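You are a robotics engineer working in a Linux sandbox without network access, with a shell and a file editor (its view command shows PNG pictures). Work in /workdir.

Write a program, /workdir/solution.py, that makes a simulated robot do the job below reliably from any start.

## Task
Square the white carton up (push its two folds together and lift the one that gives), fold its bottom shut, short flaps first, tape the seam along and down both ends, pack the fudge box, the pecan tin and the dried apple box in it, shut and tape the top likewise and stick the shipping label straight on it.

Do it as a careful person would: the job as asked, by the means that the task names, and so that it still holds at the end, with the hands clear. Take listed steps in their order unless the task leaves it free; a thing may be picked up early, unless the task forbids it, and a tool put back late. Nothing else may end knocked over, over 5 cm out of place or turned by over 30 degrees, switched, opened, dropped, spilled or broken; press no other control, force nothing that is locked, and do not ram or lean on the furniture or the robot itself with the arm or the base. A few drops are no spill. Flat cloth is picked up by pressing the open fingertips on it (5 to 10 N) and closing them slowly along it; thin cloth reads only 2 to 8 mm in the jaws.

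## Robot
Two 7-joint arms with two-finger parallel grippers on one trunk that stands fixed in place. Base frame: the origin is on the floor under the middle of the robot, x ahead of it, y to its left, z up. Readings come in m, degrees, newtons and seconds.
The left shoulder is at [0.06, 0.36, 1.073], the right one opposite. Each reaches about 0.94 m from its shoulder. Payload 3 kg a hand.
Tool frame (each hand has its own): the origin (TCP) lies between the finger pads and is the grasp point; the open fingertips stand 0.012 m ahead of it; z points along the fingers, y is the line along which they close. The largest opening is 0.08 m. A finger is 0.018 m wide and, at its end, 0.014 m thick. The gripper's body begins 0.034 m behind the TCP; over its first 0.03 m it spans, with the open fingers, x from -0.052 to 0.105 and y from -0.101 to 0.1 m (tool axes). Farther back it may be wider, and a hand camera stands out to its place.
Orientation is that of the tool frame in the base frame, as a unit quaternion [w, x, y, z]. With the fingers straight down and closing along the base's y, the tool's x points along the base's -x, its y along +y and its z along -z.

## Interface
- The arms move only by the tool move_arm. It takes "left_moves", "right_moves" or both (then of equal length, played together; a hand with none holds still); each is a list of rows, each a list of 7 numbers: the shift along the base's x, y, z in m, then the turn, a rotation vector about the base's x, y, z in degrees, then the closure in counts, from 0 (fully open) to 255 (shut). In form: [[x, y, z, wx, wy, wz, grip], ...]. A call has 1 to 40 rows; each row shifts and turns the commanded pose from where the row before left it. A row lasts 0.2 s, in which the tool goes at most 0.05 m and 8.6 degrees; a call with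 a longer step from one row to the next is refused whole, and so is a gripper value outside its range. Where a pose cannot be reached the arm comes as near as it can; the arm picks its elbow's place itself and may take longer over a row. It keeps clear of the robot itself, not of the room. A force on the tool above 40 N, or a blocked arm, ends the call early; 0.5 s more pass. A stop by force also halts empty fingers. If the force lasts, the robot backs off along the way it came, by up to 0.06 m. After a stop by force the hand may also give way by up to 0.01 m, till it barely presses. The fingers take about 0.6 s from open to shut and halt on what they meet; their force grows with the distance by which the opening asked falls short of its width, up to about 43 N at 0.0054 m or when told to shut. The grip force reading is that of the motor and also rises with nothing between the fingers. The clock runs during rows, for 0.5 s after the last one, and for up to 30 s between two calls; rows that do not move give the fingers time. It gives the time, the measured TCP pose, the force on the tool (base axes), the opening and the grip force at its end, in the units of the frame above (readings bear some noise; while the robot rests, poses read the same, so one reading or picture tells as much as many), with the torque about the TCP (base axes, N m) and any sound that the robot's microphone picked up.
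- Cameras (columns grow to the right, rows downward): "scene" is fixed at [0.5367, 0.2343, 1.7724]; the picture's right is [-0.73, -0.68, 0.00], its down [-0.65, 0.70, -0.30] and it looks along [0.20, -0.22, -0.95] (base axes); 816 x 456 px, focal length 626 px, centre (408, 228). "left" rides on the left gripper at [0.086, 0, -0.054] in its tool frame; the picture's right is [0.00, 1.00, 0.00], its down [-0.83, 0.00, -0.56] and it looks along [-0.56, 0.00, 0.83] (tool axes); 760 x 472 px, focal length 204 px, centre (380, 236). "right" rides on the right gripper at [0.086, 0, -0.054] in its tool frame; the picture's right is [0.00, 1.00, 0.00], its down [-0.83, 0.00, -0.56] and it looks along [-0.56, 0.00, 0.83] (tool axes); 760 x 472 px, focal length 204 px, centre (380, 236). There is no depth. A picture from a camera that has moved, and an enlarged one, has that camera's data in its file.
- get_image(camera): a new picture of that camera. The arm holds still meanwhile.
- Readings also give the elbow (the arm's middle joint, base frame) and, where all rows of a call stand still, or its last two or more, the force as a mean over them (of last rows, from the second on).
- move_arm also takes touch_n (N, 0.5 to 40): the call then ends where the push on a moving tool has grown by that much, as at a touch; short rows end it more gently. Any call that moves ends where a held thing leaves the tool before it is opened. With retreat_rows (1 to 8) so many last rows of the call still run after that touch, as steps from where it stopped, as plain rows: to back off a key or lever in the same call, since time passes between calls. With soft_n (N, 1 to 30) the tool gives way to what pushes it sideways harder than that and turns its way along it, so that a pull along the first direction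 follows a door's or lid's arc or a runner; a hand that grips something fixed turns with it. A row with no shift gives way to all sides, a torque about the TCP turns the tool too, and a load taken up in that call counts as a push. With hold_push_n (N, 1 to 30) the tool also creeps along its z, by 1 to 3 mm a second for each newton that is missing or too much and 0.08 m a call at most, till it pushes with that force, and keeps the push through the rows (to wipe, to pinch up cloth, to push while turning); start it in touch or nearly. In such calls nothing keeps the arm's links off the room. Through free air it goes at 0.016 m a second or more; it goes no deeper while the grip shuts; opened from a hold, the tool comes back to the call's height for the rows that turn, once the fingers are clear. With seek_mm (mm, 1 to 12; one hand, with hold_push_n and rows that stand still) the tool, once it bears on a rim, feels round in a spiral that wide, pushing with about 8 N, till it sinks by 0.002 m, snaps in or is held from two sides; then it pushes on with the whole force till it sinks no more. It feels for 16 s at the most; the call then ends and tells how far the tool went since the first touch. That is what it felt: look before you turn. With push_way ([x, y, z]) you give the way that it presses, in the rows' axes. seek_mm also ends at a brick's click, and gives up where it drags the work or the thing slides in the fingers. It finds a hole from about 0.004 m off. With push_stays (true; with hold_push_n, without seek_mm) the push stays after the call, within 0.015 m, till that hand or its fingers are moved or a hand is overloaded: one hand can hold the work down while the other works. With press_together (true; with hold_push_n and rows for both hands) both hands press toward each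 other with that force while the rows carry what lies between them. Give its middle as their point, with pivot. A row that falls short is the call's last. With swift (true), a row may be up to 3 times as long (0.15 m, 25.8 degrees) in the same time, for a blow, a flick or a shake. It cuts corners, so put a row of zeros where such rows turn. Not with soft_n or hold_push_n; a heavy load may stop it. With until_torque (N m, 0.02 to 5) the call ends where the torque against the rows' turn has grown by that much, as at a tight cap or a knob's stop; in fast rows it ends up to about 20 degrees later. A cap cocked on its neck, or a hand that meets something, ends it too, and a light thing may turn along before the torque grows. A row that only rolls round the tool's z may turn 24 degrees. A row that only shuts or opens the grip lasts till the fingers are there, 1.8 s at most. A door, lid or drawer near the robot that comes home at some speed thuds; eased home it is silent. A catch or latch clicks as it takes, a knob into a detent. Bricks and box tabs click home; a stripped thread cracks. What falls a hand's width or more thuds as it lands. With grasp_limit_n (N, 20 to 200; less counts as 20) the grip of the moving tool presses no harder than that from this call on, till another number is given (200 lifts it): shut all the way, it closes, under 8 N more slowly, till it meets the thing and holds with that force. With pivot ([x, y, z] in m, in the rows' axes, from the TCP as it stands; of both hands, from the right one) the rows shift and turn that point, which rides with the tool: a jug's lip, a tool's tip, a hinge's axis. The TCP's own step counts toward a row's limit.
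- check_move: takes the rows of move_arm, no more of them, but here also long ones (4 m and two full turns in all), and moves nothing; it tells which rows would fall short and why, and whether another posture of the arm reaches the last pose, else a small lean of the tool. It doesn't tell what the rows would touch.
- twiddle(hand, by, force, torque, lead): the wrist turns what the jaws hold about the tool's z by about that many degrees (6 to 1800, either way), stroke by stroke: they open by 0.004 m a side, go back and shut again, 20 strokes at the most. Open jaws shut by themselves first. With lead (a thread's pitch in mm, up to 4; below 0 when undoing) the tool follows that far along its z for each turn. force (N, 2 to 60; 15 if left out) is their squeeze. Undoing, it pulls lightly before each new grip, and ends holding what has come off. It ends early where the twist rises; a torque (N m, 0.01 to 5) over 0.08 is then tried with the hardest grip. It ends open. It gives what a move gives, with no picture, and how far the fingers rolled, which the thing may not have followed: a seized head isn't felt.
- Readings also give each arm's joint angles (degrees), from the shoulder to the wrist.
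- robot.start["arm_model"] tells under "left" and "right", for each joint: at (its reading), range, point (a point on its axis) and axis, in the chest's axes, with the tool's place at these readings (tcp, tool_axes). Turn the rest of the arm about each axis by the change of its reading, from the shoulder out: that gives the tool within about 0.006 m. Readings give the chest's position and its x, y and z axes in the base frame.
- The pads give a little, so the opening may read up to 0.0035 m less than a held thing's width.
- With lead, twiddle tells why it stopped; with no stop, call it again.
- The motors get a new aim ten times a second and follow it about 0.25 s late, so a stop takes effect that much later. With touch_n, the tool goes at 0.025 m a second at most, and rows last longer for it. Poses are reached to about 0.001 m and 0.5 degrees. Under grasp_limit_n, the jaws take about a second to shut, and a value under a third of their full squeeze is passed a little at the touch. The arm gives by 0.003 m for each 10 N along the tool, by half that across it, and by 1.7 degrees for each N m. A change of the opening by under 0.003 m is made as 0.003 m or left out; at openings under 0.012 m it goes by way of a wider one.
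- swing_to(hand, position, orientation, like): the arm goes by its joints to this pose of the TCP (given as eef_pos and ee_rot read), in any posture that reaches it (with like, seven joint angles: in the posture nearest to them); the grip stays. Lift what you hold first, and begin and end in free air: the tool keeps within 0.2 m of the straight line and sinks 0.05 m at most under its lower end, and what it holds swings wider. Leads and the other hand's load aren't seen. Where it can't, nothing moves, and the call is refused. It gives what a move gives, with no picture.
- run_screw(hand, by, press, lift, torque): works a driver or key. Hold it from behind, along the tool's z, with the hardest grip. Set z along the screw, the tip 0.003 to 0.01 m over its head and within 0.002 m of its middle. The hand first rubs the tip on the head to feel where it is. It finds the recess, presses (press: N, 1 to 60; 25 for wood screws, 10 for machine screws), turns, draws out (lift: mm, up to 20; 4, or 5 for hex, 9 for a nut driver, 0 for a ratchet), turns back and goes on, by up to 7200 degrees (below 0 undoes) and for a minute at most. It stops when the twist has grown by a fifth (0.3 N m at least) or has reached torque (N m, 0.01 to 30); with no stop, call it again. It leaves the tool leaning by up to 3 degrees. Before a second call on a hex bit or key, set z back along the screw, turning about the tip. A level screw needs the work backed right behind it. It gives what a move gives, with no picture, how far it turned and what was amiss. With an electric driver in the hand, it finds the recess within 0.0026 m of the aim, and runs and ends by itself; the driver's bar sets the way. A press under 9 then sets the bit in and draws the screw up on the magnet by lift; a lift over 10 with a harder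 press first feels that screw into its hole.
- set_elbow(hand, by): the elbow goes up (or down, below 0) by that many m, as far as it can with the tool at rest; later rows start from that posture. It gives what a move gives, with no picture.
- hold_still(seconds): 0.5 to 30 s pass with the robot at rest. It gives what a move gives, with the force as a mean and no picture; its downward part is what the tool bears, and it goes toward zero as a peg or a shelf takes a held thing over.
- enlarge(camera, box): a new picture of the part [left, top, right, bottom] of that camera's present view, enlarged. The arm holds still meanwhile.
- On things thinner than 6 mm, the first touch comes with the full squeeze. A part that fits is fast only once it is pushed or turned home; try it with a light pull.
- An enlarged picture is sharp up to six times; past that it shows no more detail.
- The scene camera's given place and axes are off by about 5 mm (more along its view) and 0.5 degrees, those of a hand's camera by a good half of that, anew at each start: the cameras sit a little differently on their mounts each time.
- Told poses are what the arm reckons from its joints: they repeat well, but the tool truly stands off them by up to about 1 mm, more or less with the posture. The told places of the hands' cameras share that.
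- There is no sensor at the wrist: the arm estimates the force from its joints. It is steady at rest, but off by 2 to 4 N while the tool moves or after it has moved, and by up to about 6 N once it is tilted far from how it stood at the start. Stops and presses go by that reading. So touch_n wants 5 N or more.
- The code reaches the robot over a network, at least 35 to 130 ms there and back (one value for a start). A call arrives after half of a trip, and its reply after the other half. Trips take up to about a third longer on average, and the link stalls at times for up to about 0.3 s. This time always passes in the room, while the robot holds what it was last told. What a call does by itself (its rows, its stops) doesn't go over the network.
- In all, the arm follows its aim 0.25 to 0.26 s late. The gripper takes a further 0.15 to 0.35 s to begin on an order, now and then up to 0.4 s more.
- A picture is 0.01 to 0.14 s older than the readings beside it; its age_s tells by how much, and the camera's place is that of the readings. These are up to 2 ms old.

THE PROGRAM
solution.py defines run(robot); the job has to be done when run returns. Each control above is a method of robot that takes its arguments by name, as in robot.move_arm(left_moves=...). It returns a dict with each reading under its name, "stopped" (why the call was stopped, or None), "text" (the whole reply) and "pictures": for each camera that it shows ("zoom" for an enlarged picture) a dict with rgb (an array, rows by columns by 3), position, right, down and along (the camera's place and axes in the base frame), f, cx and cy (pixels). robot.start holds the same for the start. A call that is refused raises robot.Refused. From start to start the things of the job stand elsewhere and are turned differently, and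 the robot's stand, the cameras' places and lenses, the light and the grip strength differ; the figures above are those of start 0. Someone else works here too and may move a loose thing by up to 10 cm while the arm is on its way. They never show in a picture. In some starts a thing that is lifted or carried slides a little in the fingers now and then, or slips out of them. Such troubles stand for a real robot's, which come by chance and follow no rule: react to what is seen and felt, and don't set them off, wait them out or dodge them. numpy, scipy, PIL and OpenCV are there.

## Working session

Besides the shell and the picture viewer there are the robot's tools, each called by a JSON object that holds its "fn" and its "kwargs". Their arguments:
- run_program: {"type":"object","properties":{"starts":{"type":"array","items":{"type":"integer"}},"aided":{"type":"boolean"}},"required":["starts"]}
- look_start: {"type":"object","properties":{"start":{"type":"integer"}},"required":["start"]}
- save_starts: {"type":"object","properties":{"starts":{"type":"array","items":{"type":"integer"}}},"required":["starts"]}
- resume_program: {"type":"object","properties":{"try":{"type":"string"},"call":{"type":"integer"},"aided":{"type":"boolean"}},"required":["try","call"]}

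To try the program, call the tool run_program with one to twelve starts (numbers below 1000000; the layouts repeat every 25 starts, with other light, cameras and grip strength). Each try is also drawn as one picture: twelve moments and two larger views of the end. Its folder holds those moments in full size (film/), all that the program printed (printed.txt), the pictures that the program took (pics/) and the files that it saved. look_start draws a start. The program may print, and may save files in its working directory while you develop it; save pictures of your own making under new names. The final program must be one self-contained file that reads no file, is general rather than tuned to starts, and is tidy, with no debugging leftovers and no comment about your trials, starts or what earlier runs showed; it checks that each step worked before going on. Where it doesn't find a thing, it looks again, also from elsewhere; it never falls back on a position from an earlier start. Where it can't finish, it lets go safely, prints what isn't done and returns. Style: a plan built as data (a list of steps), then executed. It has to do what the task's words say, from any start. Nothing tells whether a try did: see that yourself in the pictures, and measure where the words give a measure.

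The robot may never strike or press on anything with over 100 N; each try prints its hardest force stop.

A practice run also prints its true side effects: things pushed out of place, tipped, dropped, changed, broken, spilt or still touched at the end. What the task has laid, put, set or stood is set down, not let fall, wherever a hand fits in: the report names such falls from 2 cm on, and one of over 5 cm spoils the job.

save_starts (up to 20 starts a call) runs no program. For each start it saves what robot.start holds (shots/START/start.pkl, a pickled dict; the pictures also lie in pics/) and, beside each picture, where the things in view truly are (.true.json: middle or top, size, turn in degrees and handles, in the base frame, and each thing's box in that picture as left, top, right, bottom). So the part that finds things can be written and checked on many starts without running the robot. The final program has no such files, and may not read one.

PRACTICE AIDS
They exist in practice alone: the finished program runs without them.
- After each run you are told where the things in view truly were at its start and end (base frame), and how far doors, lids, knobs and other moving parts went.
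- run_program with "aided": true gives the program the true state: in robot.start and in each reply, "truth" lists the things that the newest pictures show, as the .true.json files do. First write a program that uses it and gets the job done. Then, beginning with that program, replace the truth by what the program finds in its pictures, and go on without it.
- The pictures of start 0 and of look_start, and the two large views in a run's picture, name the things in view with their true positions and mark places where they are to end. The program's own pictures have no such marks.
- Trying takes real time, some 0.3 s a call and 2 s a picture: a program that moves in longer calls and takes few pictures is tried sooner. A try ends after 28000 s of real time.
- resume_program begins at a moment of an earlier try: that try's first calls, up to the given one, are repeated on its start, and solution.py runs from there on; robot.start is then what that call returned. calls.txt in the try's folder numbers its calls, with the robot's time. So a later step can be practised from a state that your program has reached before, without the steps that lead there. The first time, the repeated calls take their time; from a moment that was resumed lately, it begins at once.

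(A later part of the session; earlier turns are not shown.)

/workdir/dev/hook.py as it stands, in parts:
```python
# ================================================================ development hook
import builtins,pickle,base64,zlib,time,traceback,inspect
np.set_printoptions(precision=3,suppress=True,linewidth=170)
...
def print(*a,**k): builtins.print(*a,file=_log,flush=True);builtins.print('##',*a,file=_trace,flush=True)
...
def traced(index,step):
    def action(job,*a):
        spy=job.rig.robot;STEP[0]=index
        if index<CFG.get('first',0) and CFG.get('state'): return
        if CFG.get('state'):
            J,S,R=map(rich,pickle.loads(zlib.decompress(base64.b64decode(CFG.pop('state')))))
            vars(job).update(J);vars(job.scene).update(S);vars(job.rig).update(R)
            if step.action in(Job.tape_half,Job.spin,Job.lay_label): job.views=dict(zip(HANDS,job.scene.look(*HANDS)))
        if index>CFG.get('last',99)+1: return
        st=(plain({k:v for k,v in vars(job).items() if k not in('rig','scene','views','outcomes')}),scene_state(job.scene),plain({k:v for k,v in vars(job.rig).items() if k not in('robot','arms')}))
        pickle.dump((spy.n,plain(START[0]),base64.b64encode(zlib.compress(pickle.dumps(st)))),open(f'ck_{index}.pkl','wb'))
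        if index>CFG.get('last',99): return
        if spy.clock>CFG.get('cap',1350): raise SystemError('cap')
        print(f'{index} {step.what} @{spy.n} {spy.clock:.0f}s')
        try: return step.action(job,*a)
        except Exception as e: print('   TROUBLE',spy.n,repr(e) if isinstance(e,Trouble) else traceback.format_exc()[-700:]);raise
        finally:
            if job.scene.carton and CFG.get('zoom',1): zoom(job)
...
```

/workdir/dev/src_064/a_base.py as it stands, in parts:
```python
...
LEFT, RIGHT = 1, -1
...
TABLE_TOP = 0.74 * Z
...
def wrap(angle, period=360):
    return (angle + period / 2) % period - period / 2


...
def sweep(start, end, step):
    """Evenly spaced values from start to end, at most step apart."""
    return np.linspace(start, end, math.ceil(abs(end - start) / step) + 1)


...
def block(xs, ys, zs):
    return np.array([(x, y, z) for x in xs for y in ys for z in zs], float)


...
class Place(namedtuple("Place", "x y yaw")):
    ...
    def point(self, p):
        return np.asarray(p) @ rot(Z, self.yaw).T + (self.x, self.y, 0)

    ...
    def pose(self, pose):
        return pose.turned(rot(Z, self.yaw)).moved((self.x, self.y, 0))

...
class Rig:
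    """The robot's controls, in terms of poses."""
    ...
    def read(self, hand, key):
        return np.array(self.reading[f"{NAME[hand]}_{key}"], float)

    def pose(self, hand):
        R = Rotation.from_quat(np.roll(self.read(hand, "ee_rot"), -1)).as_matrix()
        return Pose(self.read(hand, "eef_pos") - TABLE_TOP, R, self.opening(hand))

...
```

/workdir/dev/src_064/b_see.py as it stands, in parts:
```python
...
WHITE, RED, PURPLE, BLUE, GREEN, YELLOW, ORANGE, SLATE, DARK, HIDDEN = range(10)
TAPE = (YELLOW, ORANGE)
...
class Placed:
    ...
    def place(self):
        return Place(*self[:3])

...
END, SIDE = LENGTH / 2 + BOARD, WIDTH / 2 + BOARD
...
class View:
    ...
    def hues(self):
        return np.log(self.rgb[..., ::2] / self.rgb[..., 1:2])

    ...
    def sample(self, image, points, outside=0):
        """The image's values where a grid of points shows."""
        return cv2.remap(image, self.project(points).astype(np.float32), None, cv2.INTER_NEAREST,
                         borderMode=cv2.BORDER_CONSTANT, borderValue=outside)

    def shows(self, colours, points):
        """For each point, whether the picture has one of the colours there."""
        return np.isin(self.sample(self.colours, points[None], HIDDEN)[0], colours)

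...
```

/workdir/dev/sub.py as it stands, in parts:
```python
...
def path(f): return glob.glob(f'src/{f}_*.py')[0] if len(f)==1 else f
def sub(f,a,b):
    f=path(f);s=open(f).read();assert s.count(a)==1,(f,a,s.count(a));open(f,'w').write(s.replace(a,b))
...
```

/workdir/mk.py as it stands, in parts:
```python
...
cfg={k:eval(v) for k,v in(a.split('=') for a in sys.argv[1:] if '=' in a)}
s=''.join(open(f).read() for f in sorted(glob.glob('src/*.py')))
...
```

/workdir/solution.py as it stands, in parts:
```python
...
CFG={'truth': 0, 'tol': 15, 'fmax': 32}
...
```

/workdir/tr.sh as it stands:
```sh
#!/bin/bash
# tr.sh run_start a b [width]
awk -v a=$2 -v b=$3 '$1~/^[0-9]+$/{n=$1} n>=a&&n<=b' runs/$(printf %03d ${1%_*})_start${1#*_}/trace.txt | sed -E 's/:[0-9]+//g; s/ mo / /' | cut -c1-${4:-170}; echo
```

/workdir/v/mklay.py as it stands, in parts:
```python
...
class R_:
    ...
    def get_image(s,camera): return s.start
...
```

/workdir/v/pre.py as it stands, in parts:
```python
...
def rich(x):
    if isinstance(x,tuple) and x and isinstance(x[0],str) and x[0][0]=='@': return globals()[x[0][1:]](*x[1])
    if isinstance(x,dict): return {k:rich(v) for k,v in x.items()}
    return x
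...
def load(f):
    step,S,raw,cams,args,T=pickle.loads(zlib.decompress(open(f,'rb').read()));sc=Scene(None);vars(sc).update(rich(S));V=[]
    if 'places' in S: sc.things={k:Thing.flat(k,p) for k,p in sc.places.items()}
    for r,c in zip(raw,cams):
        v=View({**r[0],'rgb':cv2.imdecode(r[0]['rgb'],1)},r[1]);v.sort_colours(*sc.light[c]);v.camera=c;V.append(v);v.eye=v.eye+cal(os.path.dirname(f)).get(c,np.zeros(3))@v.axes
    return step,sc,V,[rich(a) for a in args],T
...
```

```bash
cd /workdir; ./tr.sh 64_3 175 300 170 | grep -v feel | grep -E "##|roll_tape|let_go" | cut -c1-190
```

```text
##     carton 180 [0.659 0.126 6.934] [87 90 90 90 90]  err [3 2 0 -1 -0 -0 0 0] [0.78 0.   0.  ] 
##     see 182 tape gun [-2 2 1]  
##     see 184 tape gun [-1 2 1]  
189 359s roll_tape<tape_half |l p[642 221 388] w22.0 F[-2 -2 -4] q[-67 -33 80 129 134 18 -63] |r p[674 39 193] w30.4 F[0 3 24] q[8 40 20 92 58 50 64] 
196 372s roll_tape<tape_half |l p[623 370 347] w22.0 F[-1 -3 -1] q[-70 -25 65 142 134 41 -71] |r p[674 39 193] w30.4 F[-0 3 22] q[8 40 20 92 58 50 64] 
197 378s roll_tape<tape_half |l p[615 432 293] w22.0 F[1 -2 -6] q[-77 -6 62 143 131 51 -79] |r p[674 39 193] w30.4 F[1 1 23] q[8 40 20 92 58 50 64] 
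198 380s brace<roll_tape |r p[667 52 192] w30.4 F[-1 5 15] q[32 42 1 76 6 63 74] 
208 393s roll_tape<tape_half |l p[618 414 250] w22.2 F[-3 3 -6] q[-77 7 65 142 136 46 -94] |r p[667 51 192] w30.4 F[-2 2 16] q[32 42 1 77 6 62 74] 
209 396s roll_tape<tape_half |l p[630 315 330] w22.4 F[-1 5 -2] q[-72 -24 79 134 142 19 -92] |r p[667 52 192] w30.4 F[-0 3 16] q[32 42 1 77 6 63 74] 
210 398s roll_tape<tape_half |l p[624 363 330] w22.4 F[1 -4 -3] q[-71 -22 72 137 137 23 -92] |r p[667 52 192] w30.4 F[-1 2 16] q[32 42 1 77 6 63 74] 
211 400s roll_tape<tape_half |l p[616 427 335] w22.2 F[1 -2 -6] q[-69 -18 60 140 127 32 -86] |r p[667 52 192] w30.4 F[-1 2 16] q[32 42 1 77 6 63 74] 
##     carton 219 [ 0.655  0.12  10.305] [87 90 90 90 90]  err [3 1 1 -1 -0 -0 0 0] [0.89 0.01 0.  ] 
##    TROUBLE 219 Trouble('the tape has not stuck')
## Could not tape one half of the bottom: the tape has not stuck.
221 415s let_go |l p[705 380 300] w80.0 F[-1 -3 -3] q[-38 33 26 92 49 83 59] 
222 415s let_go |l p[705 380 300] w80.0 F[-1 -3 -3] q[-38 33 26 92 49 83 59] 
223 416s let_go |r p[585 -120 300] w80.0 F[0 3 4] q[3 7 6 125 76 66 52] 
224 417s let_go |r p[585 -120 300] w80.0 F[1 2 4] q[3 7 6 125 76 66 52] 
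##     carton 226 [ 0.655  0.12  10.305] [87 90 90 90 90]  err [2 1 1 -1 -0 -0 0 0] [0.88 0.01 0.  ] 
## 6 tape one half of the bottom @226 417s
##     carton 236 [ 0.653  0.13  -0.512] [88 90 90 90 90]  err [1 1 1 -1 -0 -0 0 0] [0.89 0.   0.  ] 
##     carton 241 [ 0.653  0.13  -0.512] [88 90 90 90 90]  err [1 3 1 -1 -2 -4 0 0] [0.79 0.   0.  ] 
##     see 243 tape gun [-2 2 1]  
##     see 245 tape gun [-2 2 1]  
250 455s roll_tape<tape_half |l p[647 224 388] w22.0 F[-2 -4 -5] q[-66 -30 78 130 129 26 -66] |r p[656 42 192] w30.0 F[-0 3 22] q[13 35 16 100 70 43 61] 
258 470s roll_tape<tape_half |l p[647 374 345] w21.8 F[-3 -5 0] q[-78 -16 70 137 125 45 -73] |r p[656 42 192] w30.0 F[1 3 21] q[13 35 16 100 70 43 61] 
259 474s roll_tape<tape_half |l p[648 415 320] w0.0 F[-1 -3 -4] q[-84 -3 72 136 121 46 -77] 
##    ! 259 474s roll_tape<tape_half |l p[648 415 320] w0.0 F[-1 -3 -4] q[-84 -3 72 136 121 46 -77] stopped in row 17 (left hand): the held thing left the tool; the comma
##    TROUBLE 259 Trouble('a move was stopped (stopped in row 17 (left hand): the held thing left the tool; the commanded pose is now the measured one)')
## Could not tape one half of the bottom: a move was stopped (stopped in row 17 (left hand): the held thing left the tool; the commanded pose is now the measured one).
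261 475s let_go |l p[648 415 320] w0.0 F[-1 -3 -4] q[-84 -3 72 136 121 46 -77] 
262 476s let_go |l p[648 415 320] w20.0 F[-1 -3 -4] q[-84 -3 72 136 121 46 -76] 
263 476s let_go |l p[648 415 320] w20.0 F[-1 -3 -4] q[-84 -3 72 136 121 46 -76] 
264 478s let_go |r p[656 42 193] w50.2 F[1 1 6] q[13 35 16 100 70 43 62] 
265 479s let_go |r p[656 5 218] w50.2 F[0 2 3] q[10 30 15 104 69 46 62] 
266 480s let_go |r p[656 6 299] w50.2 F[-0 2 3] q[10 22 14 104 64 50 70] 
##     carton 269 [0.647 0.118 2.824] [87 90 90 90 90]  err [2 2 1 -1 0 0 0 0] [0.88 0.   0.07] 
##     see tape gun [ 0.576  0.29  10.25   0.     0.     0.     0.   ]
##     carton 278 [0.647 0.118 2.824] [87 90 90 90 90]  err [2 1 1 -1 0 0 0 0] [0.82 0.   0.01] 
## 6 tape one half of the bottom @278 497s
##     see 281 tape gun [-2 3 1]  
##     see 283 tape gun [7 7 3]  
##    TROUBLE 283 Trouble('there is no room for the tape gun')
## Could not tape one half of the bottom: there is no room for the tape gun.
285 509s let_go |l p[510 720 420] w80.0 F[0 -3 -1] q[-74 22 34 80 14 103 51] 
286 510s let_go |l p[510 720 420] w80.0 F[0 -4 -1] q[-74 22 34 80 14 103 51] 
287 511s let_go |r p[500 249 69] w80.0 F[1 2 0] q[48 53 9 79 -18 44 54] 
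288 512s let_go |r p[494 248 114] w80.0 F[0 2 1] q[48 48 10 81 -18 47 54] 
289 514s let_go |r p[494 248 300] w80.0 F[1 2 0] q[47 36 12 74 -14 66 50] 
##     carton 292 [0.647 0.118 2.824] [87 90 90 90 90]  err [2 1 1 -1 -0 0 0 0] [0.82 0.   0.01] 
## 6 tape one half of the bottom @292 518s
##     see 295 tape gun [-2 3 1]  
##     see 297 tape gun [8 5 2]  
##    TROUBLE 297 Trouble('there is no room for the tape gun')
## Could not tape one half of the bottom: there is no room for the tape gun.
299 530s let_go |l p[510 720 420] w80.0 F[1 -2 -1] q[-72 22 32 80 14 104 50] 
300 531s let_go |l p[510 720 420] w80.0 F[1 -2 -1] q[-72 22 32 80 14 104 50] 
```

```bash
cd /workdir && cat mk.py dev/sub.py; cat dev/extra.py | head -40; cat dev/truth.py; python3 - <<'E'
import pickle,zlib
T=pickle.loads(zlib.decompress(open('runs/064_start3/see_168_carton.pk','rb').read()))[-1]
for k,v in T.items():
    if 'gun' in k or 'tape' in k: print(k,v)
print(list(T))
E
```

```text
import sys,glob,pickle,base64,py_compile,os
cfg={k:eval(v) for k,v in(a.split('=') for a in sys.argv[1:] if '=' in a)}
s=''.join(open(f).read() for f in sorted(glob.glob('src/*.py')))
if 'final' not in sys.argv:
    if 'run' in cfg:
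        d=glob.glob(f"runs/{cfg['run']:03d}_start{cfg.get('s','*')}")[0];n,start,state=pickle.load(open(f"{d}/ck_{cfg['first']}.pkl",'rb'))
        cfg.update(call=n,start=base64.b64encode(pickle.dumps(start)),state=state);print('resume',os.path.basename(d),'call',n)
    s+='\nCFG='+repr(cfg)+'\n'+open('dev/truth.py').read()+(open('dev/extra.py').read() if 'extra' in sys.argv else '')+open('dev/hook.py').read()
open('solution.py','w').write(s);py_compile.compile('solution.py',doraise=True)
import glob,re
def path(f): return glob.glob(f'src/{f}_*.py')[0] if len(f)==1 else f
def sub(f,a,b):
    f=path(f);s=open(f).read();assert s.count(a)==1,(f,a,s.count(a));open(f,'w').write(s.replace(a,b))
def redef(f,name,new,indent='    '):
    f=path(f)
    s=open(f).read();m=re.search(r'^'+indent+'def '+name+r'\(.*?\n(?=\n*(?:'+indent+r'\S|\S|\Z))',s,re.S|re.M);assert m,name
    new=new.strip('\n');open(f,'w').write(s[:m.start()]+new+'\n'+s[m.end():] if new else s[:m.start()]+s[m.end():].lstrip('\n'))
def droptest(self):
    rig,scene=self.rig,self.scene;self.go_home(*HANDS)
    rng=np.random.default_rng(int(abs(rig.robot.start['left_eef_pos'][0])*1e4)+CFG.get('seed',0))
    self.make_handy(GUN,self.station.point(WORK_ROOM))
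    self.take(self.approach(GUN,neat=True));self.carry(CARRYING)
    path=between(rig.aim[LEFT],self.station.pose(rolling(.2,rng.choice([.176,.104])+.12,40)));k=int(rng.uniform(.1,1)*len(path))+1
    rig.move(BASE,{LEFT:path[:k]},.049,8.5);print('drop at',k,len(path),rig.aim[LEFT].p)
    rig.grip([LEFT],.04);rig.grip([LEFT],.06);self.lose()
    for views in islice(self.lookouts(),2):
        save(scene,'tape',views,GUN);t=rig.robot.T.get('blue tape gun')
    print(t and {k:t[k] for k in('centre','yaw','handles')})
PLAN[1:]=[Step('drop test',droptest)];ATTEMPTS=1
def true_places(T):
    o={}
    for n,t in T.items():
        if n in GOODS: o[n]=Place(*t['centre'][:2],t['yaw']+90*(n==APPLE))
        if n=='blue tape gun': o[GUN]=Place(*t['handles'][0][:2],t['yaw']).shifted(.123,.0256)
        if n=='label feeder': o[FEEDER]=Place(*t['centre'][:2],t['yaw']+90).shifted(-.0255,0)
    return o
def true_carton(T,g):
    c=lambda n:T.get('white carton '+n)
    if not(c('left wall') and c('right wall') and c('back wall')):
        if g.shear in(2,178) and c('inside'):
            P=Place(*c('inside')['top'][:2],c('inside')['yaw']+90).shifted(.044,-.075)
            return g.at(P._replace(yaw=wrap(P.yaw+90)-90))
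        return None
    L,R,B=[np.array(c(n+' wall')['centre'])-TABLE_TOP for n in('left','right','back')];C=(L+R)/2;ax=np.array(c('left wall')['axis'])
    yaw=math.degrees(math.atan2(-(L-R)[0],(L-R)[1]));yaw=g.yaw+wrap(yaw-g.yaw,180);P=Place(C[0],C[1],yaw);lying=abs(ax[2])<.7
    d=P.local(B)-P.local(C);k=d[2] if lying else d[0];shear=math.degrees(math.atan2(abs(k),-d[1]*np.sign(k)))
    now=c('left wall')['now'];shear=now if abs(now-shear)<abs(180-now-shear) else 180-now
    f=dict(near=g.near,far=g.far,left=g.left,right=g.right)
    for n,t in T.items():
        if 'flap' not in n: continue
        p=P.local(np.array(t['pivot'])-TABLE_TOP)-P.local(C)
        if lying: p=vec(p[2],p[1],-p[0])
        if p[2]<0: continue
        f[('left' if p[1]>0 else 'right') if abs(p[1])>.09 else ('far' if p[0]>0 else 'near')]=t['now']
    if lying and g.rim==ON_BOTTOM: P=P.shifted(-.0357,0)
    return g.at(P,shear=shear,lying=bool(lying),**f)
['white carton', 'fudge box', 'white carton inside', 'pecan tin', 'dried apple box', 'shipping label', 'white carton left bottom flap', 'white carton right bottom flap', 'white carton left wall', 'white carton right wall', 'white carton front bottom flap', 'white carton back bottom flap', 'white carton left top flap', 'white carton right top flap', 'white carton back wall', 'label feeder']
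```

```bash
cd /workdir && cp dev/extra.py dev/extra_drop.py && cat > dev/extra.py <<'E'
import inspect as _i
_mv=Rig.move
def _peek(s,place,paths,*a,**k):
    _mv(s,place,paths,*a,**k)
    who=_i.stack(0)[1].function
    if who in CFG.get('peek',()):
        spy=s.robot
        for c in('left','right'): spy.get_image(camera=c)
        if not hasattr(s,'sc'): s.sc={k:v for k,v in spy.get_image(camera='scene')['pictures']['scene'].items() if k!='rgb'}
        pic=s.sc;d=s.pose(LEFT).p*(1,1,0)+(0,-.1,.15)+TABLE_TOP-pic['position'];z=d@pic['along']
        u,v=pic['cx']+pic['f']*(d@pic['right'])/z,pic['cy']+pic['f']*(d@pic['down'])/z
        spy.enlarge(camera='scene',box=[int(u-140),max(0,int(v-80)),int(u+140),int(v+80)])
        T=spy.T;g=T.get('blue tape gun');w=T.get('white carton left wall');r=T.get('white carton right wall')
        print('  peek',spy.n,who,g and (g['centre'],g['yaw'],g['handles']),w and (w['centre'],w['axis'],w['now']),r and r['centre'])
Rig.move=_peek
E
python3 mk.py truth=0 tol=15 first=6 last=6 run=64 s=3 zoom=0 cap=320 "peek=('roll_tape','brace')" extra
```

```text
resume 064_start3 call 306
```

```bash
cd /workdir && python3 - <<'E'
exec(open('dev/sub.py').read())
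sub('dev/hook.py',"open(f'ck_{index}.pkl','wb'))","open(f'ck_{index}'+f'_{spy.n}'*os.path.exists(f'ck_{index}.pkl')+'.pkl','wb'))")
sub('dev/hook.py',"import builtins,","import os,builtins,")
sub('mk.py',"ck_{cfg['first']}.pkl","ck_{cfg.get('ck',cfg['first'])}.pkl")
E
python3 mk.py truth=0 tol=15 first=5 last=6 run=64 s=3 zoom=0 cap=320 "peek=('roll_tape','brace')" extra
```

```text
resume 064_start3 call 96
```

{"fn": "resume_program", "kwargs": {"try": "064_start3", "call": 96, "aided": true}}

```text
start 3: the program ran to its end; ended at 327 s after 94 calls; force stops 1, the hardest at 40 N; side effects: none; picture: runs/065_start3/film.png
truly, at the start (base frame, m): fudge box middle [0.703, -0.184, 0.758], turned -90.0 degrees; white carton inside top [0.608, 0.314, 0.818], turned -81.0 degrees; pecan tin middle [0.62, -0.035, 0.771], turned -77.0 degrees; dried apple box middle [0.596, -0.154, 0.76], turned 66.0 degrees; shipping label middle [0.79, -0.132, 0.815], turned -90.0 degrees; white carton left bottom flap middle [0.563, 0.342, 0.748], turned to 0.0 degrees (shut 90.0, open 0.0); white carton front bottom flap middle [0.565, 0.307, 0.742], turned to 0.0 degrees (shut 90.0, open 0.0); white carton left wall middle [0.647, 0.355, 0.748], turned to 2.0 degrees (shut 90.0, open 0.0); white carton back bottom flap middle [0.587, 0.159, 0.751], turned to 0.0 degrees (shut 90.0, open 0.0); white carton back wall middle [0.675, 0.172, 0.751], turned to 178.0 degrees (shut 90.0, open 0.0); white carton left top flap middle [0.731, 0.368, 0.748], turned to 0.0 degrees (shut 90.0, open 0.0); white carton front top flap middle [0.74, 0.333, 0.742], turned to 0.0 degrees (shut 90.0, open 0.0); white carton right bottom flap middle [0.596, 0.125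, 0.744], turned to -0.0 degrees (shut 90.0, open 0.0); white carton back top flap middle [0.763, 0.185, 0.751], turned to 0.0 degrees (shut 90.0, open 0.0); label feeder middle [0.816, -0.132, 0.777], turned -90.0 degrees; leaflet middle [0.983, 0.249, 0.873], turned -78.0 degrees
truly, at the end (base frame, m): white carton middle [0.58, 0.123, 0.866], turned -83.0 degrees; fudge box middle [0.838, -0.29, 0.758], turned -60.0 degrees; white carton inside top [0.656, 0.132, 0.911], turned -83.0 degrees; pecan tin middle [0.6, -0.271, 0.771], turned -77.0 degrees; dried apple box middle [0.719, -0.334, 0.76], turned 66.0 degrees; shipping label middle [0.79, -0.132, 0.815], turned -90.0 degrees; white carton left bottom flap middle [0.647, 0.202, 0.913], turned to 90.0 degrees (shut 90.0, open 0.0); white carton left wall middle [0.644, 0.24, 0.866], turned to 87.4 degrees (shut 90.0, open 0.0); white carton right bottom flap middle [0.667, 0.056, 0.913], turned to 90.0 degrees (shut 90.0, open 0.0); white carton right wall middle [0.67, 0.018, 0.866], turned to 87.4 degrees (shut 90.0, open 0.0); white carton front bottom flap middle [0.618, 0.127, 0.917], turned to 90.3 degrees (shut 90.0, open 0.0); white carton back bottom flap middle [0.696, 0.13, 0.917], turned to 90.3 degrees (shut 90.0, open 0.0); white carton left top flap middle [0.644, 0.24, 0.782], turned to -0.1 degrees (shut 90.0, open 0.0); white carton back wall middle [0.733, 0.135, 0.866], turned to 92.6 degrees (shut 90.0, open 0.0); white carton right top flap middle [0.67, 0.018, 0.782], turned to 0.1 degrees (shut 90.0, open 0.0); label feeder middle [0.816, -0.132, 0.777], turned -90.0 degrees
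truly, parts that move: white carton left bottom flap turns from 90 (shut) to 0 (open) degrees: 0 at the start, 0 to 109.7 on the way, 90 at the end; white carton front bottom flap turns from 90 (shut) to 0 (open) degrees: 0 at the start, -3.5 to 90.3 on the way, 90.3 at the end; white carton left wall turns from 90 (shut) to 0 (open) degrees: 2 at the start, 2 to 93.3 on the way, 87.4 at the end; white carton back bottom flap turns from 90 (shut) to 0 (open) degrees: 0 at the start, -1.4 to 90.3 on the way, 90.3 at the end; white carton back wall turns from 90 (shut) to 0 (open) degrees: 178 at the start, 86.7 to 178 on the way, 92.6 at the end; white carton left top flap turns from 90 (shut) to 0 (open) degrees: 0 at the start, -0.1 to 0 on the way, -0.1 at the end; white carton front top flap turns from 90 (shut) to 0 (open) degrees: 0 at the start, 0 to 1.7 on the way, 1.2 at the end; white carton right bottom flap turns from 90 (shut) to 0 (open) degrees: -0 at the start, -0 to 107.8 on the way, 90 at the end
```

```bash
cd /workdir && grep -E "peek|TROUBLE" runs/065_start3/log.txt | cut -c1-220; cat mont.py; cd runs/065_start3/pics; ls *_zoom.png
```

```text
  peek 140 roll_tape ([0.66, 0.174, 1.085], -85.0, [[0.653, 0.245, 1.149]]) ([0.655, 0.246, 0.866], [0.0, 0.0, 1.0], 87.4) [0.668, 0.022, 0.866]
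  peek 150 roll_tape ([0.65, 0.315, 1.058], -85.0, [[0.642, 0.399, 1.103]]) ([0.655, 0.246, 0.866], [0.0, 0.0, 1.0], 87.4) [0.668, 0.022, 0.866]
  peek 154 roll_tape ([0.646, 0.373, 1.02], -85.0, [[0.638, 0.465, 1.044]]) ([0.655, 0.246, 0.866], [0.0, 0.0, 1.0], 87.4) [0.668, 0.022, 0.866]
  peek 158 brace ([0.646, 0.373, 1.02], -85.0, [[0.638, 0.465, 1.044]]) ([0.647, 0.241, 0.866], [0.0, 0.0, 1.0], 87.4) [0.672, 0.019, 0.866]
  peek 170 roll_tape ([0.647, 0.359, 0.974], -85.0, [[0.639, 0.449, 1.0]]) ([0.646, 0.241, 0.867], [0.0, 0.0, 1.0], 87.4) [0.673, 0.019, 0.866]
  peek 174 roll_tape ([0.651, 0.281, 1.017], -84.0, [[0.646, 0.338, 1.093]]) ([0.646, 0.241, 0.866], [0.0, 0.0, 1.0], 87.4) [0.673, 0.019, 0.866]
  peek 178 roll_tape ([0.648, 0.327, 1.017], -84.0, [[0.643, 0.385, 1.092]]) ([0.646, 0.241, 0.866], [0.0, 0.0, 1.0], 87.4) [0.673, 0.019, 0.866]
  peek 182 roll_tape ([0.645, 0.385, 1.028], -85.0, [[0.639, 0.451, 1.096]]) ([0.646, 0.241, 0.866], [0.0, 0.0, 1.0], 87.4) [0.672, 0.019, 0.866]
import sys,glob
from PIL import Image, ImageDraw
out=sys.argv[1]; cols=int(sys.argv[2]); fs=sys.argv[3:]
ims=[Image.open(f).convert('RGB') for f in fs]
w=max(i.width for i in ims);h=max(i.height for i in ims)
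sc=min(1,1640/(w*cols))
w=int(w*sc);h=int(h*sc)
W=Image.new('RGB',(w*cols,h*((len(ims)+cols-1)//cols)))
for k,(i,f) in enumerate(zip(ims,fs)):
    i=i.resize((int(i.width*sc),int(i.height*sc)),Image.LANCZOS)
    ImageDraw.Draw(i).text((4,4),f.split('/')[-1],fill=(255,255,0))
    W.paste(i,((k%cols)*w,(k//cols)*h))
W.save(out)
121_zoom.png
171_zoom.png
182_zoom.png
186_zoom.png
190_zoom.png
203_zoom.png
207_zoom.png
211_zoom.png
215_zoom.png
```

```bash
cd /workdir && P=runs/065_start3/pics; python3 mont.py v/a.png 3 $P/186_zoom.png $P/190_zoom.png $P/203_zoom.png $P/184_left.png $P/188_left.png $P/201_left.png $P/185_right.png $P/189_right.png $P/207_zoom.png && echo ok
```

```text
ok
```

View /workdir/v/a.png

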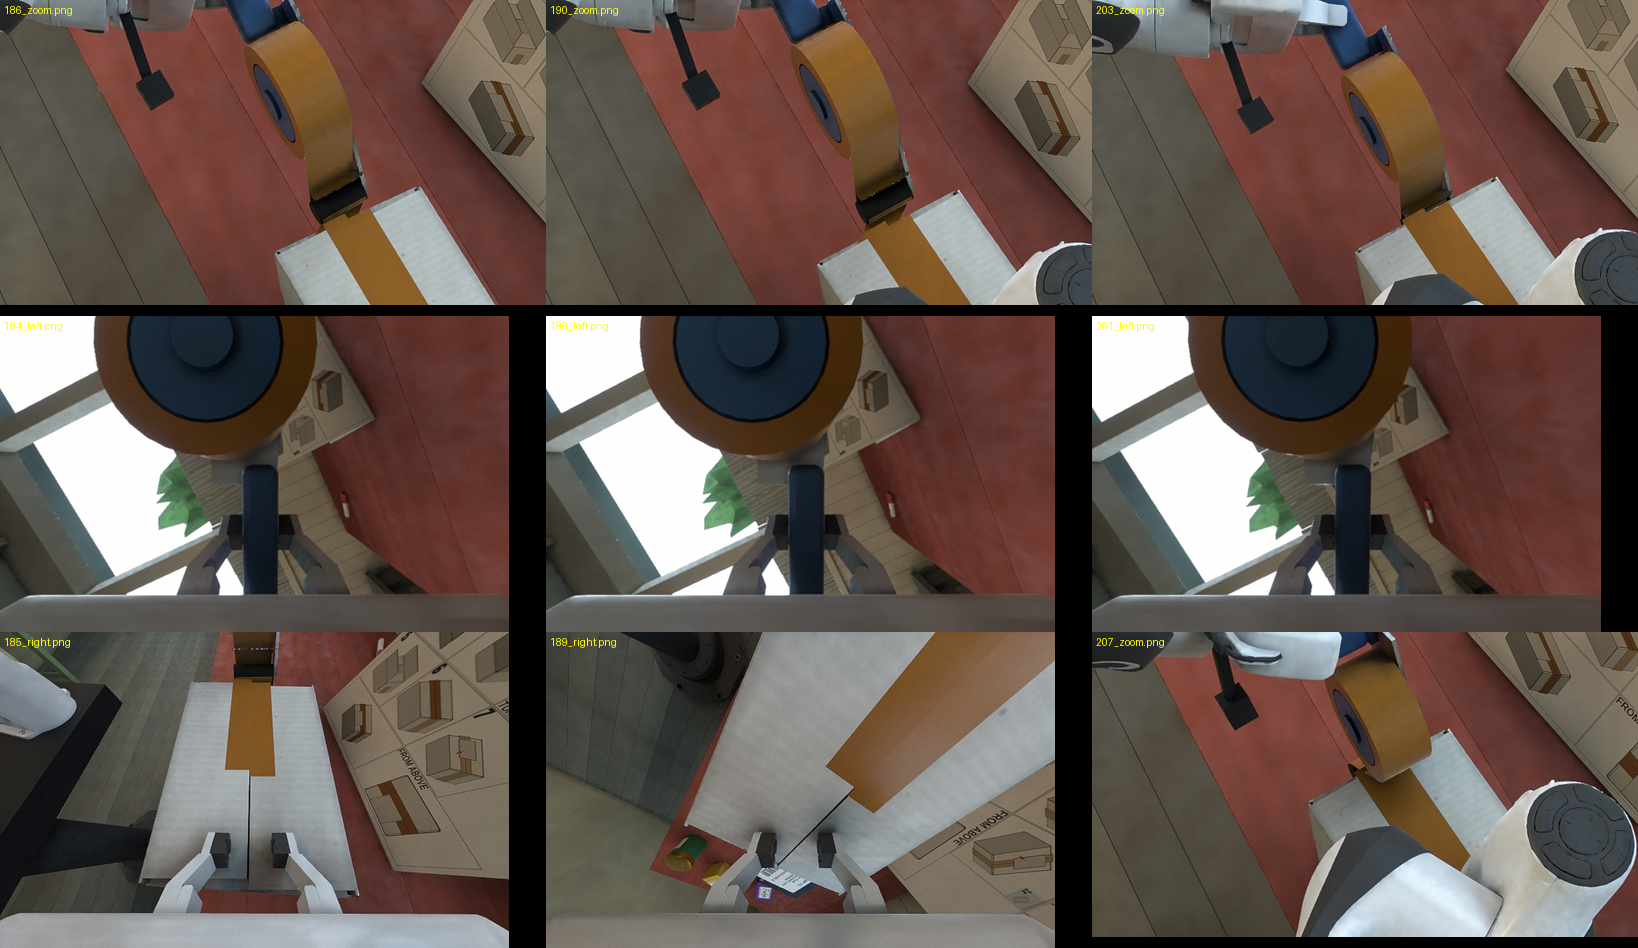

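```bash
cd /workdir && cat > v/taped.py <<'E'
exec(open('v/pre.py').read())
cv2.setNumThreads(1);out=[]
for d in sorted(sum((glob.glob(g) for g in os.environ.get('G','runs/064*').split()),[])):
    fs=sorted(glob.glob(d+'/see_*.pk'))
    for f,g in zip(fs,fs[1:]):
        if 'carton' not in f or pickle.loads(zlib.decompress(open(f,'rb').read()))[0] not in(6,7,8,18,19,20): continue
        step,sc,V,a,T=load(f)
        if len(V)<2: continue
        c=rich(pickle.loads(zlib.decompress(open(g,'rb').read()))[1])['carton'];c=c._replace(yaw=wrap(c.yaw,180))
        if abs(c.yaw)>30: continue
        for v in V:
            side=v.camera
            strips = [block((-0.01, 0.01), side * sweep(0.01, 0.1, 0.01), [c.rim + 0.002]), block((-0.008, 0, 0.008), [side * END], c.rim - sweep(0.012, 0.036, 0.006))]
            r=[v.shows(TAPE,c.place.point(s)).mean() for s in strips]
            h=[np.median(v.sample(v.hues(),c.place.point(s)[None])[0],axis=0)-sc.light[side][0] for s in strips]
            out.append((*r,*h[0],*h[1]))
            if any(.05<x<.95 for x in r) or abs(r[0]-r[1])>.5: print(f[5:-10],step,side,np.round(r,2),h[0],h[1],np.bincount(v.sample(v.colours,c.place.point(strips[1])[None],HIDDEN)[0],minlength=10))
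o=np.array(out)
for m in(o[:,0]>.5,o[:,0]<.5): print(m.sum(),np.percentile(o[m],[0,5,50,95,100],axis=0))
E
timeout 570 python3 - < v/taped.py
```

```text
064_start12/see_143 6 -1 [0.15 0.  ] [-0.039  0.011] [-0.025  0.022] [15  0  0  0  0  0  0  0  0  0]
064_start12/see_163 7 1 [0.1 0. ] [-0.043  0.01 ] [ 0.016 -0.042] [15  0  0  0  0  0  0  0  0  0]
064_start12/see_386 18 -1 [0.15 0.  ] [-0.037  0.01 ] [-0.002  0.021] [15  0  0  0  0  0  0  0  0  0]
064_start12/see_401 19 1 [0.15 0.  ] [-0.041  0.009] [ 0.023 -0.038] [15  0  0  0  0  0  0  0  0  0]
064_start12/see_412 20 1 [0.15 0.  ] [-0.037  0.004] [ 0.022 -0.033] [15  0  0  0  0  0  0  0  0  0]
064_start13/see_167 6 -1 [0.1 0. ] [-0.015  0.007] [-0.016  0.023] [15  0  0  0  0  0  0  0  0  0]
064_start13/see_187 7 1 [0.15 0.  ] [-0.023 -0.005] [ 0.016 -0.027] [15  0  0  0  0  0  0  0  0  0]
064_start13/see_407 18 -1 [0.15 0.  ] [-0.013  0.001] [0.017 0.025] [15  0  0  0  0  0  0  0  0  0]
064_start13/see_422 19 1 [0.15 0.  ] [-0.025 -0.001] [ 0.034 -0.031] [15  0  0  0  0  0  0  0  0  0]
064_start13/see_433 20 1 [0.15 0.  ] [-0.023 -0.003] [ 0.024 -0.023] [15  0  0  0  0  0  0  0  0  0]
064_start14/see_153 6 -1 [0.15 0.  ] [-0.025  0.022] [ 0.048 -0.036] [15  0  0  0  0  0  0  0  0  0]
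064_start14/see_170 7 1 [0.1 0. ] [-0.026  0.024] [0.003 0.003] [15  0  0  0  0  0  0  0  0  0]
064_start14/see_385 18 -1 [0.15 0.  ] [-0.023  0.021] [ 0.116 -0.033] [15  0  0  0  0  0  0  0  0  0]
064_start14/see_401 19 1 [0.1 0. ] [-0.026  0.021] [0.012 0.002] [15  0  0  0  0  0  0  0  0  0]
064_start16/see_201 6 -1 [0.1 0. ] [-0.049  0.02 ] [-0.028  0.019] [15  0  0  0  0  0  0  0  0  0]
064_start16/see_220 7 1 [0.1 0. ] [-0.034  0.011] [-0.004  0.013] [15  0  0  0  0  0  0  0  0  0]
064_start16/see_437 18 -1 [0.15 0.  ] [-0.045  0.016] [0.001 0.024] [15  0  0  0  0  0  0  0  0  0]
064_start16/see_452 19 1 [0.15 0.  ] [-0.033  0.01 ] [0.014 0.003] [15  0  0  0  0  0  0  0  0  0]
064_start17/see_136 6 -1 [0.3 0. ] [-0.034  0.014] [ 0.005 -0.002] [15  0  0  0  0  0  0  0  0  0]
064_start17/see_156 7 1 [0.35 0.  ] [-0.033  0.01 ] [ 0.009 -0.007] [15  0  0  0  0  0  0  0  0  0]
064_start17/see_403 18 -1 [0.15 0.  ] [-0.032  0.013] [0.029 0.004] [15  0  0  0  0  0  0  0  0  0]
064_start17/see_420 19 1 [0.15 0.  ] [-0.037  0.015] [0.007 0.008] [15  0  0  0  0  0  0  0  0  0]
064_start20/see_164 6 -1 [0.1 0. ] [-0.036  0.021] [-0.002 -0.001] [15  0  0  0  0  0  0  0  0  0]
064_start20/see_183 7 1 [0.15 0.  ] [-0.033  0.013] [ 0.015 -0.005] [15  0  0  0  0  0  0  0  0  0]
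064_start20/see_400 18 -1 [0.15 0.  ] [-0.033  0.017] [0.015 0.006] [15  0  0  0  0  0  0  0  0  0]
064_start20/see_420 19 1 [0.15 0.  ] [-0.038  0.018] [0.003 0.019] [15  0  0  0  0  0  0  0  0  0]
064_start3/see_168 6 1 [1. 0.] [ 0.397 -0.894] [ 0.025 -0.004] [15  0  0  0  0  0  0  0  0  0]
064_start3/see_168 6 -1 [0.15 0.  ] [-0.027  0.009] [-0.016  0.015] [15  0  0  0  0  0  0  0  0  0]
064_start3/see_175 6 1 [1. 0.] [ 0.393 -0.888] [ 0.025 -0.005] [15  0  0  0  0  0  0  0  0  0]
064_start3/see_175 6 -1 [0.1 0. ] [-0.027  0.012] [-0.014  0.014] [15  0  0  0  0  0  0  0  0  0]
064_start3/see_219 6 1 [1. 0.] [ 0.394 -0.881] [ 0.019 -0.001] [15  0  0  0  0  0  0  0  0  0]
064_start3/see_219 6 -1 [0.15 0.  ] [-0.029  0.01 ] [-0.02   0.015] [15  0  0  0  0  0  0  0  0  0]
064_start3/see_226 6 1 [1. 0.] [ 0.398 -0.882] [ 0.021 -0.004] [15  0  0  0  0  0  0  0  0  0]
064_start3/see_226 6 -1 [0.1 0. ] [-0.027  0.011] [-0.023  0.015] [15  0  0  0  0  0  0  0  0  0]
064_start3/see_236 6 1 [1. 0.] [ 0.397 -0.895] [0.018 0.007] [15  0  0  0  0  0  0  0  0  0]
064_start3/see_236 6 -1 [0.1 0. ] [-0.024  0.008] [-0.015  0.017] [15  0  0  0  0  0  0  0  0  0]
064_start3/see_269 6 1 [1. 0.] [ 0.395 -0.877] [0.013 0.001] [15  0  0  0  0  0  0  0  0  0]
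064_start3/see_269 6 -1 [0.15 0.  ] [-0.032  0.012] [-0.023  0.018] [15  0  0  0  0  0  0  0  0  0]
064_start3/see_278 6 1 [1. 0.] [ 0.396 -0.864] [0.015 0.003] [15  0  0  0  0  0  0  0  0  0]
064_start3/see_278 6 -1 [0.1 0. ] [-0.031  0.011] [-0.019  0.017] [15  0  0  0  0  0  0  0  0  0]
064_start3/see_292 6 1 [1. 0.] [ 0.394 -0.871] [0.017 0.   ] [15  0  0  0  0  0  0  0  0  0]
064_start3/see_292 6 -1 [0.1 0. ] [-0.031  0.013] [-0.024  0.013] [15  0  0  0  0  0  0  0  0  0]
064_start3/see_306 6 1 [1. 0.] [ 0.395 -0.88 ] [0.017 0.002] [15  0  0  0  0  0  0  0  0  0]
064_start3/see_306 6 -1 [0.15 0.  ] [-0.031  0.012] [-0.024  0.014] [15  0  0  0  0  0  0  0  0  0]
064_start5/see_185 6 -1 [0.1 0. ] [-0.014  0.008] [-0.02   0.055] [15  0  0  0  0  0  0  0  0  0]
064_start5/see_230 8 1 [0.1 0. ] [-0.028  0.012] [ 0.014 -0.017] [15  0  0  0  0  0  0  0  0  0]
064_start5/see_474 18 -1 [0.1 0. ] [-0.008  0.004] [0.01  0.053] [15  0  0  0  0  0  0  0  0  0]
064_start5/see_489 19 1 [0.1 0. ] [-0.044  0.021] [0.022 0.024] [15  0  0  0  0  0  0  0  0  0]
064_start5/see_496 19 1 [0.1 0. ] [-0.041  0.021] [ 0.028 -0.01 ] [15  0  0  0  0  0  0  0  0  0]
064_start5/see_496 19 -1 [1.   0.27] [ 0.402 -0.719] [ 0.34  -0.391] [ 0 11  0  0  0  0  4  0  0  0]
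064_start6/see_334 6 -1 [0.15 0.  ] [-0.033 -0.002] [-0.005 -0.007] [15  0  0  0  0  0  0  0  0  0]
064_start6/see_353 7 1 [0.1 0. ] [-0.041  0.002] [ 0.001 -0.014] [15  0  0  0  0  0  0  0  0  0]
064_start6/see_640 18 1 [1. 0.] [ 0.372 -0.939] [ 0.014 -0.011] [15  0  0  0  0  0  0  0  0  0]
064_start6/see_640 18 -1 [0.15 0.  ] [-0.035 -0.001] [0.016 0.001] [15  0  0  0  0  0  0  0  0  0]
064_start6/see_647 18 1 [1. 0.] [ 0.374 -0.925] [ 0.015 -0.011] [15  0  0  0  0  0  0  0  0  0]
064_start6/see_647 18 -1 [0.15 0.  ] [-0.035 -0.002] [0.022 0.002] [15  0  0  0  0  0  0  0  0  0]
064_start6/see_691 18 1 [1. 0.] [ 0.376 -0.942] [ 0.022 -0.019] [15  0  0  0  0  0  0  0  0  0]
064_start6/see_691 18 -1 [0.15 0.  ] [-0.035 -0.001] [ 0.017 -0.004] [15  0  0  0  0  0  0  0  0  0]
064_start7/see_186 6 -1 [0.1 0. ] [-0.023 -0.001] [0.001 0.004] [15  0  0  0  0  0  0  0  0  0]
064_start7/see_205 7 1 [0.1 0. ] [-0.027 -0.001] [ 0.007 -0.012] [15  0  0  0  0  0  0  0  0  0]
064_start7/see_466 18 -1 [0.15 0.  ] [-0.015 -0.006] [0.021 0.005] [15  0  0  0  0  0  0  0  0  0]
064_start7/see_483 19 1 [0.1 0. ] [-0.035  0.007] [0.014 0.002] [15  0  0  0  0  0  0  0  0  0]
064_start7/see_494 20 1 [0.15 0.  ] [-0.029  0.005] [ 0.011 -0.009] [15  0  0  0  0  0  0  0  0  0]
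064_start8/see_225 6 -1 [0.15 0.  ] [-0.048  0.017] [-0.032  0.027] [15  0  0  0  0  0  0  0  0  0]
064_start8/see_245 7 1 [0.15 0.  ] [-0.031  0.005] [-0.007 -0.002] [15  0  0  0  0  0  0  0  0  0]
064_start8/see_471 18 -1 [0.15 0.  ] [-0.045  0.013] [-0.005  0.032] [15  0  0  0  0  0  0  0  0  0]
064_start8/see_480 18 -1 [0.15 0.  ] [-0.044  0.016] [0.005 0.034] [15  0  0  0  0  0  0  0  0  0]
064_start8/see_501 18 -1 [0.15 0.  ] [-0.044  0.015] [-0.004  0.033] [15  0  0  0  0  0  0  0  0  0]
064_start8/see_522 18 -1 [0.15 0.  ] [-0.046  0.016] [0.001 0.031] [15  0  0  0  0  0  0  0  0  0]
064_start8/see_543 18 -1 [0.15 0.  ] [-0.045  0.014] [0.006 0.033] [15  0  0  0  0  0  0  0  0  0]
064_start8/see_564 18 -1 [0.15 0.  ] [-0.046  0.014] [0.002 0.037] [15  0  0  0  0  0  0  0  0  0]
064_start9/see_138 6 -1 [0.15 0.  ] [-0.031  0.013] [-0.04   0.046] [15  0  0  0  0  0  0  0  0  0]
064_start9/see_158 7 1 [0.1 0. ] [-0.028  0.013] [ 0.012 -0.016] [15  0  0  0  0  0  0  0  0  0]
064_start9/see_390 18 -1 [0.15 0.  ] [-0.032  0.011] [-0.012  0.047] [15  0  0  0  0  0  0  0  0  0]
064_start9/see_405 19 1 [0.1 0. ] [-0.031  0.016] [ 0.023 -0.003] [15  0  0  0  0  0  0  0  0  0]
102 [[ 1.     0.     0.356 -0.942  0.013 -1.235]
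 [ 1.     0.     0.365 -0.93   0.018 -1.054]
 [ 1.     1.     0.392 -0.881  0.457 -0.945]
 [ 1.     1.     0.411 -0.698  0.526 -0.001]
 [ 1.     1.     0.415 -0.653  0.661  0.007]]
70 [[ 0.     0.    -0.049 -0.043 -0.04  -0.042]
 [ 0.     0.    -0.046 -0.006 -0.028 -0.033]
 [ 0.15   0.    -0.032  0.011  0.006  0.005]
 [ 0.15   0.    -0.01   0.021  0.028  0.042]
 [ 0.35   0.     0.004  0.024  0.116  0.055]]
```

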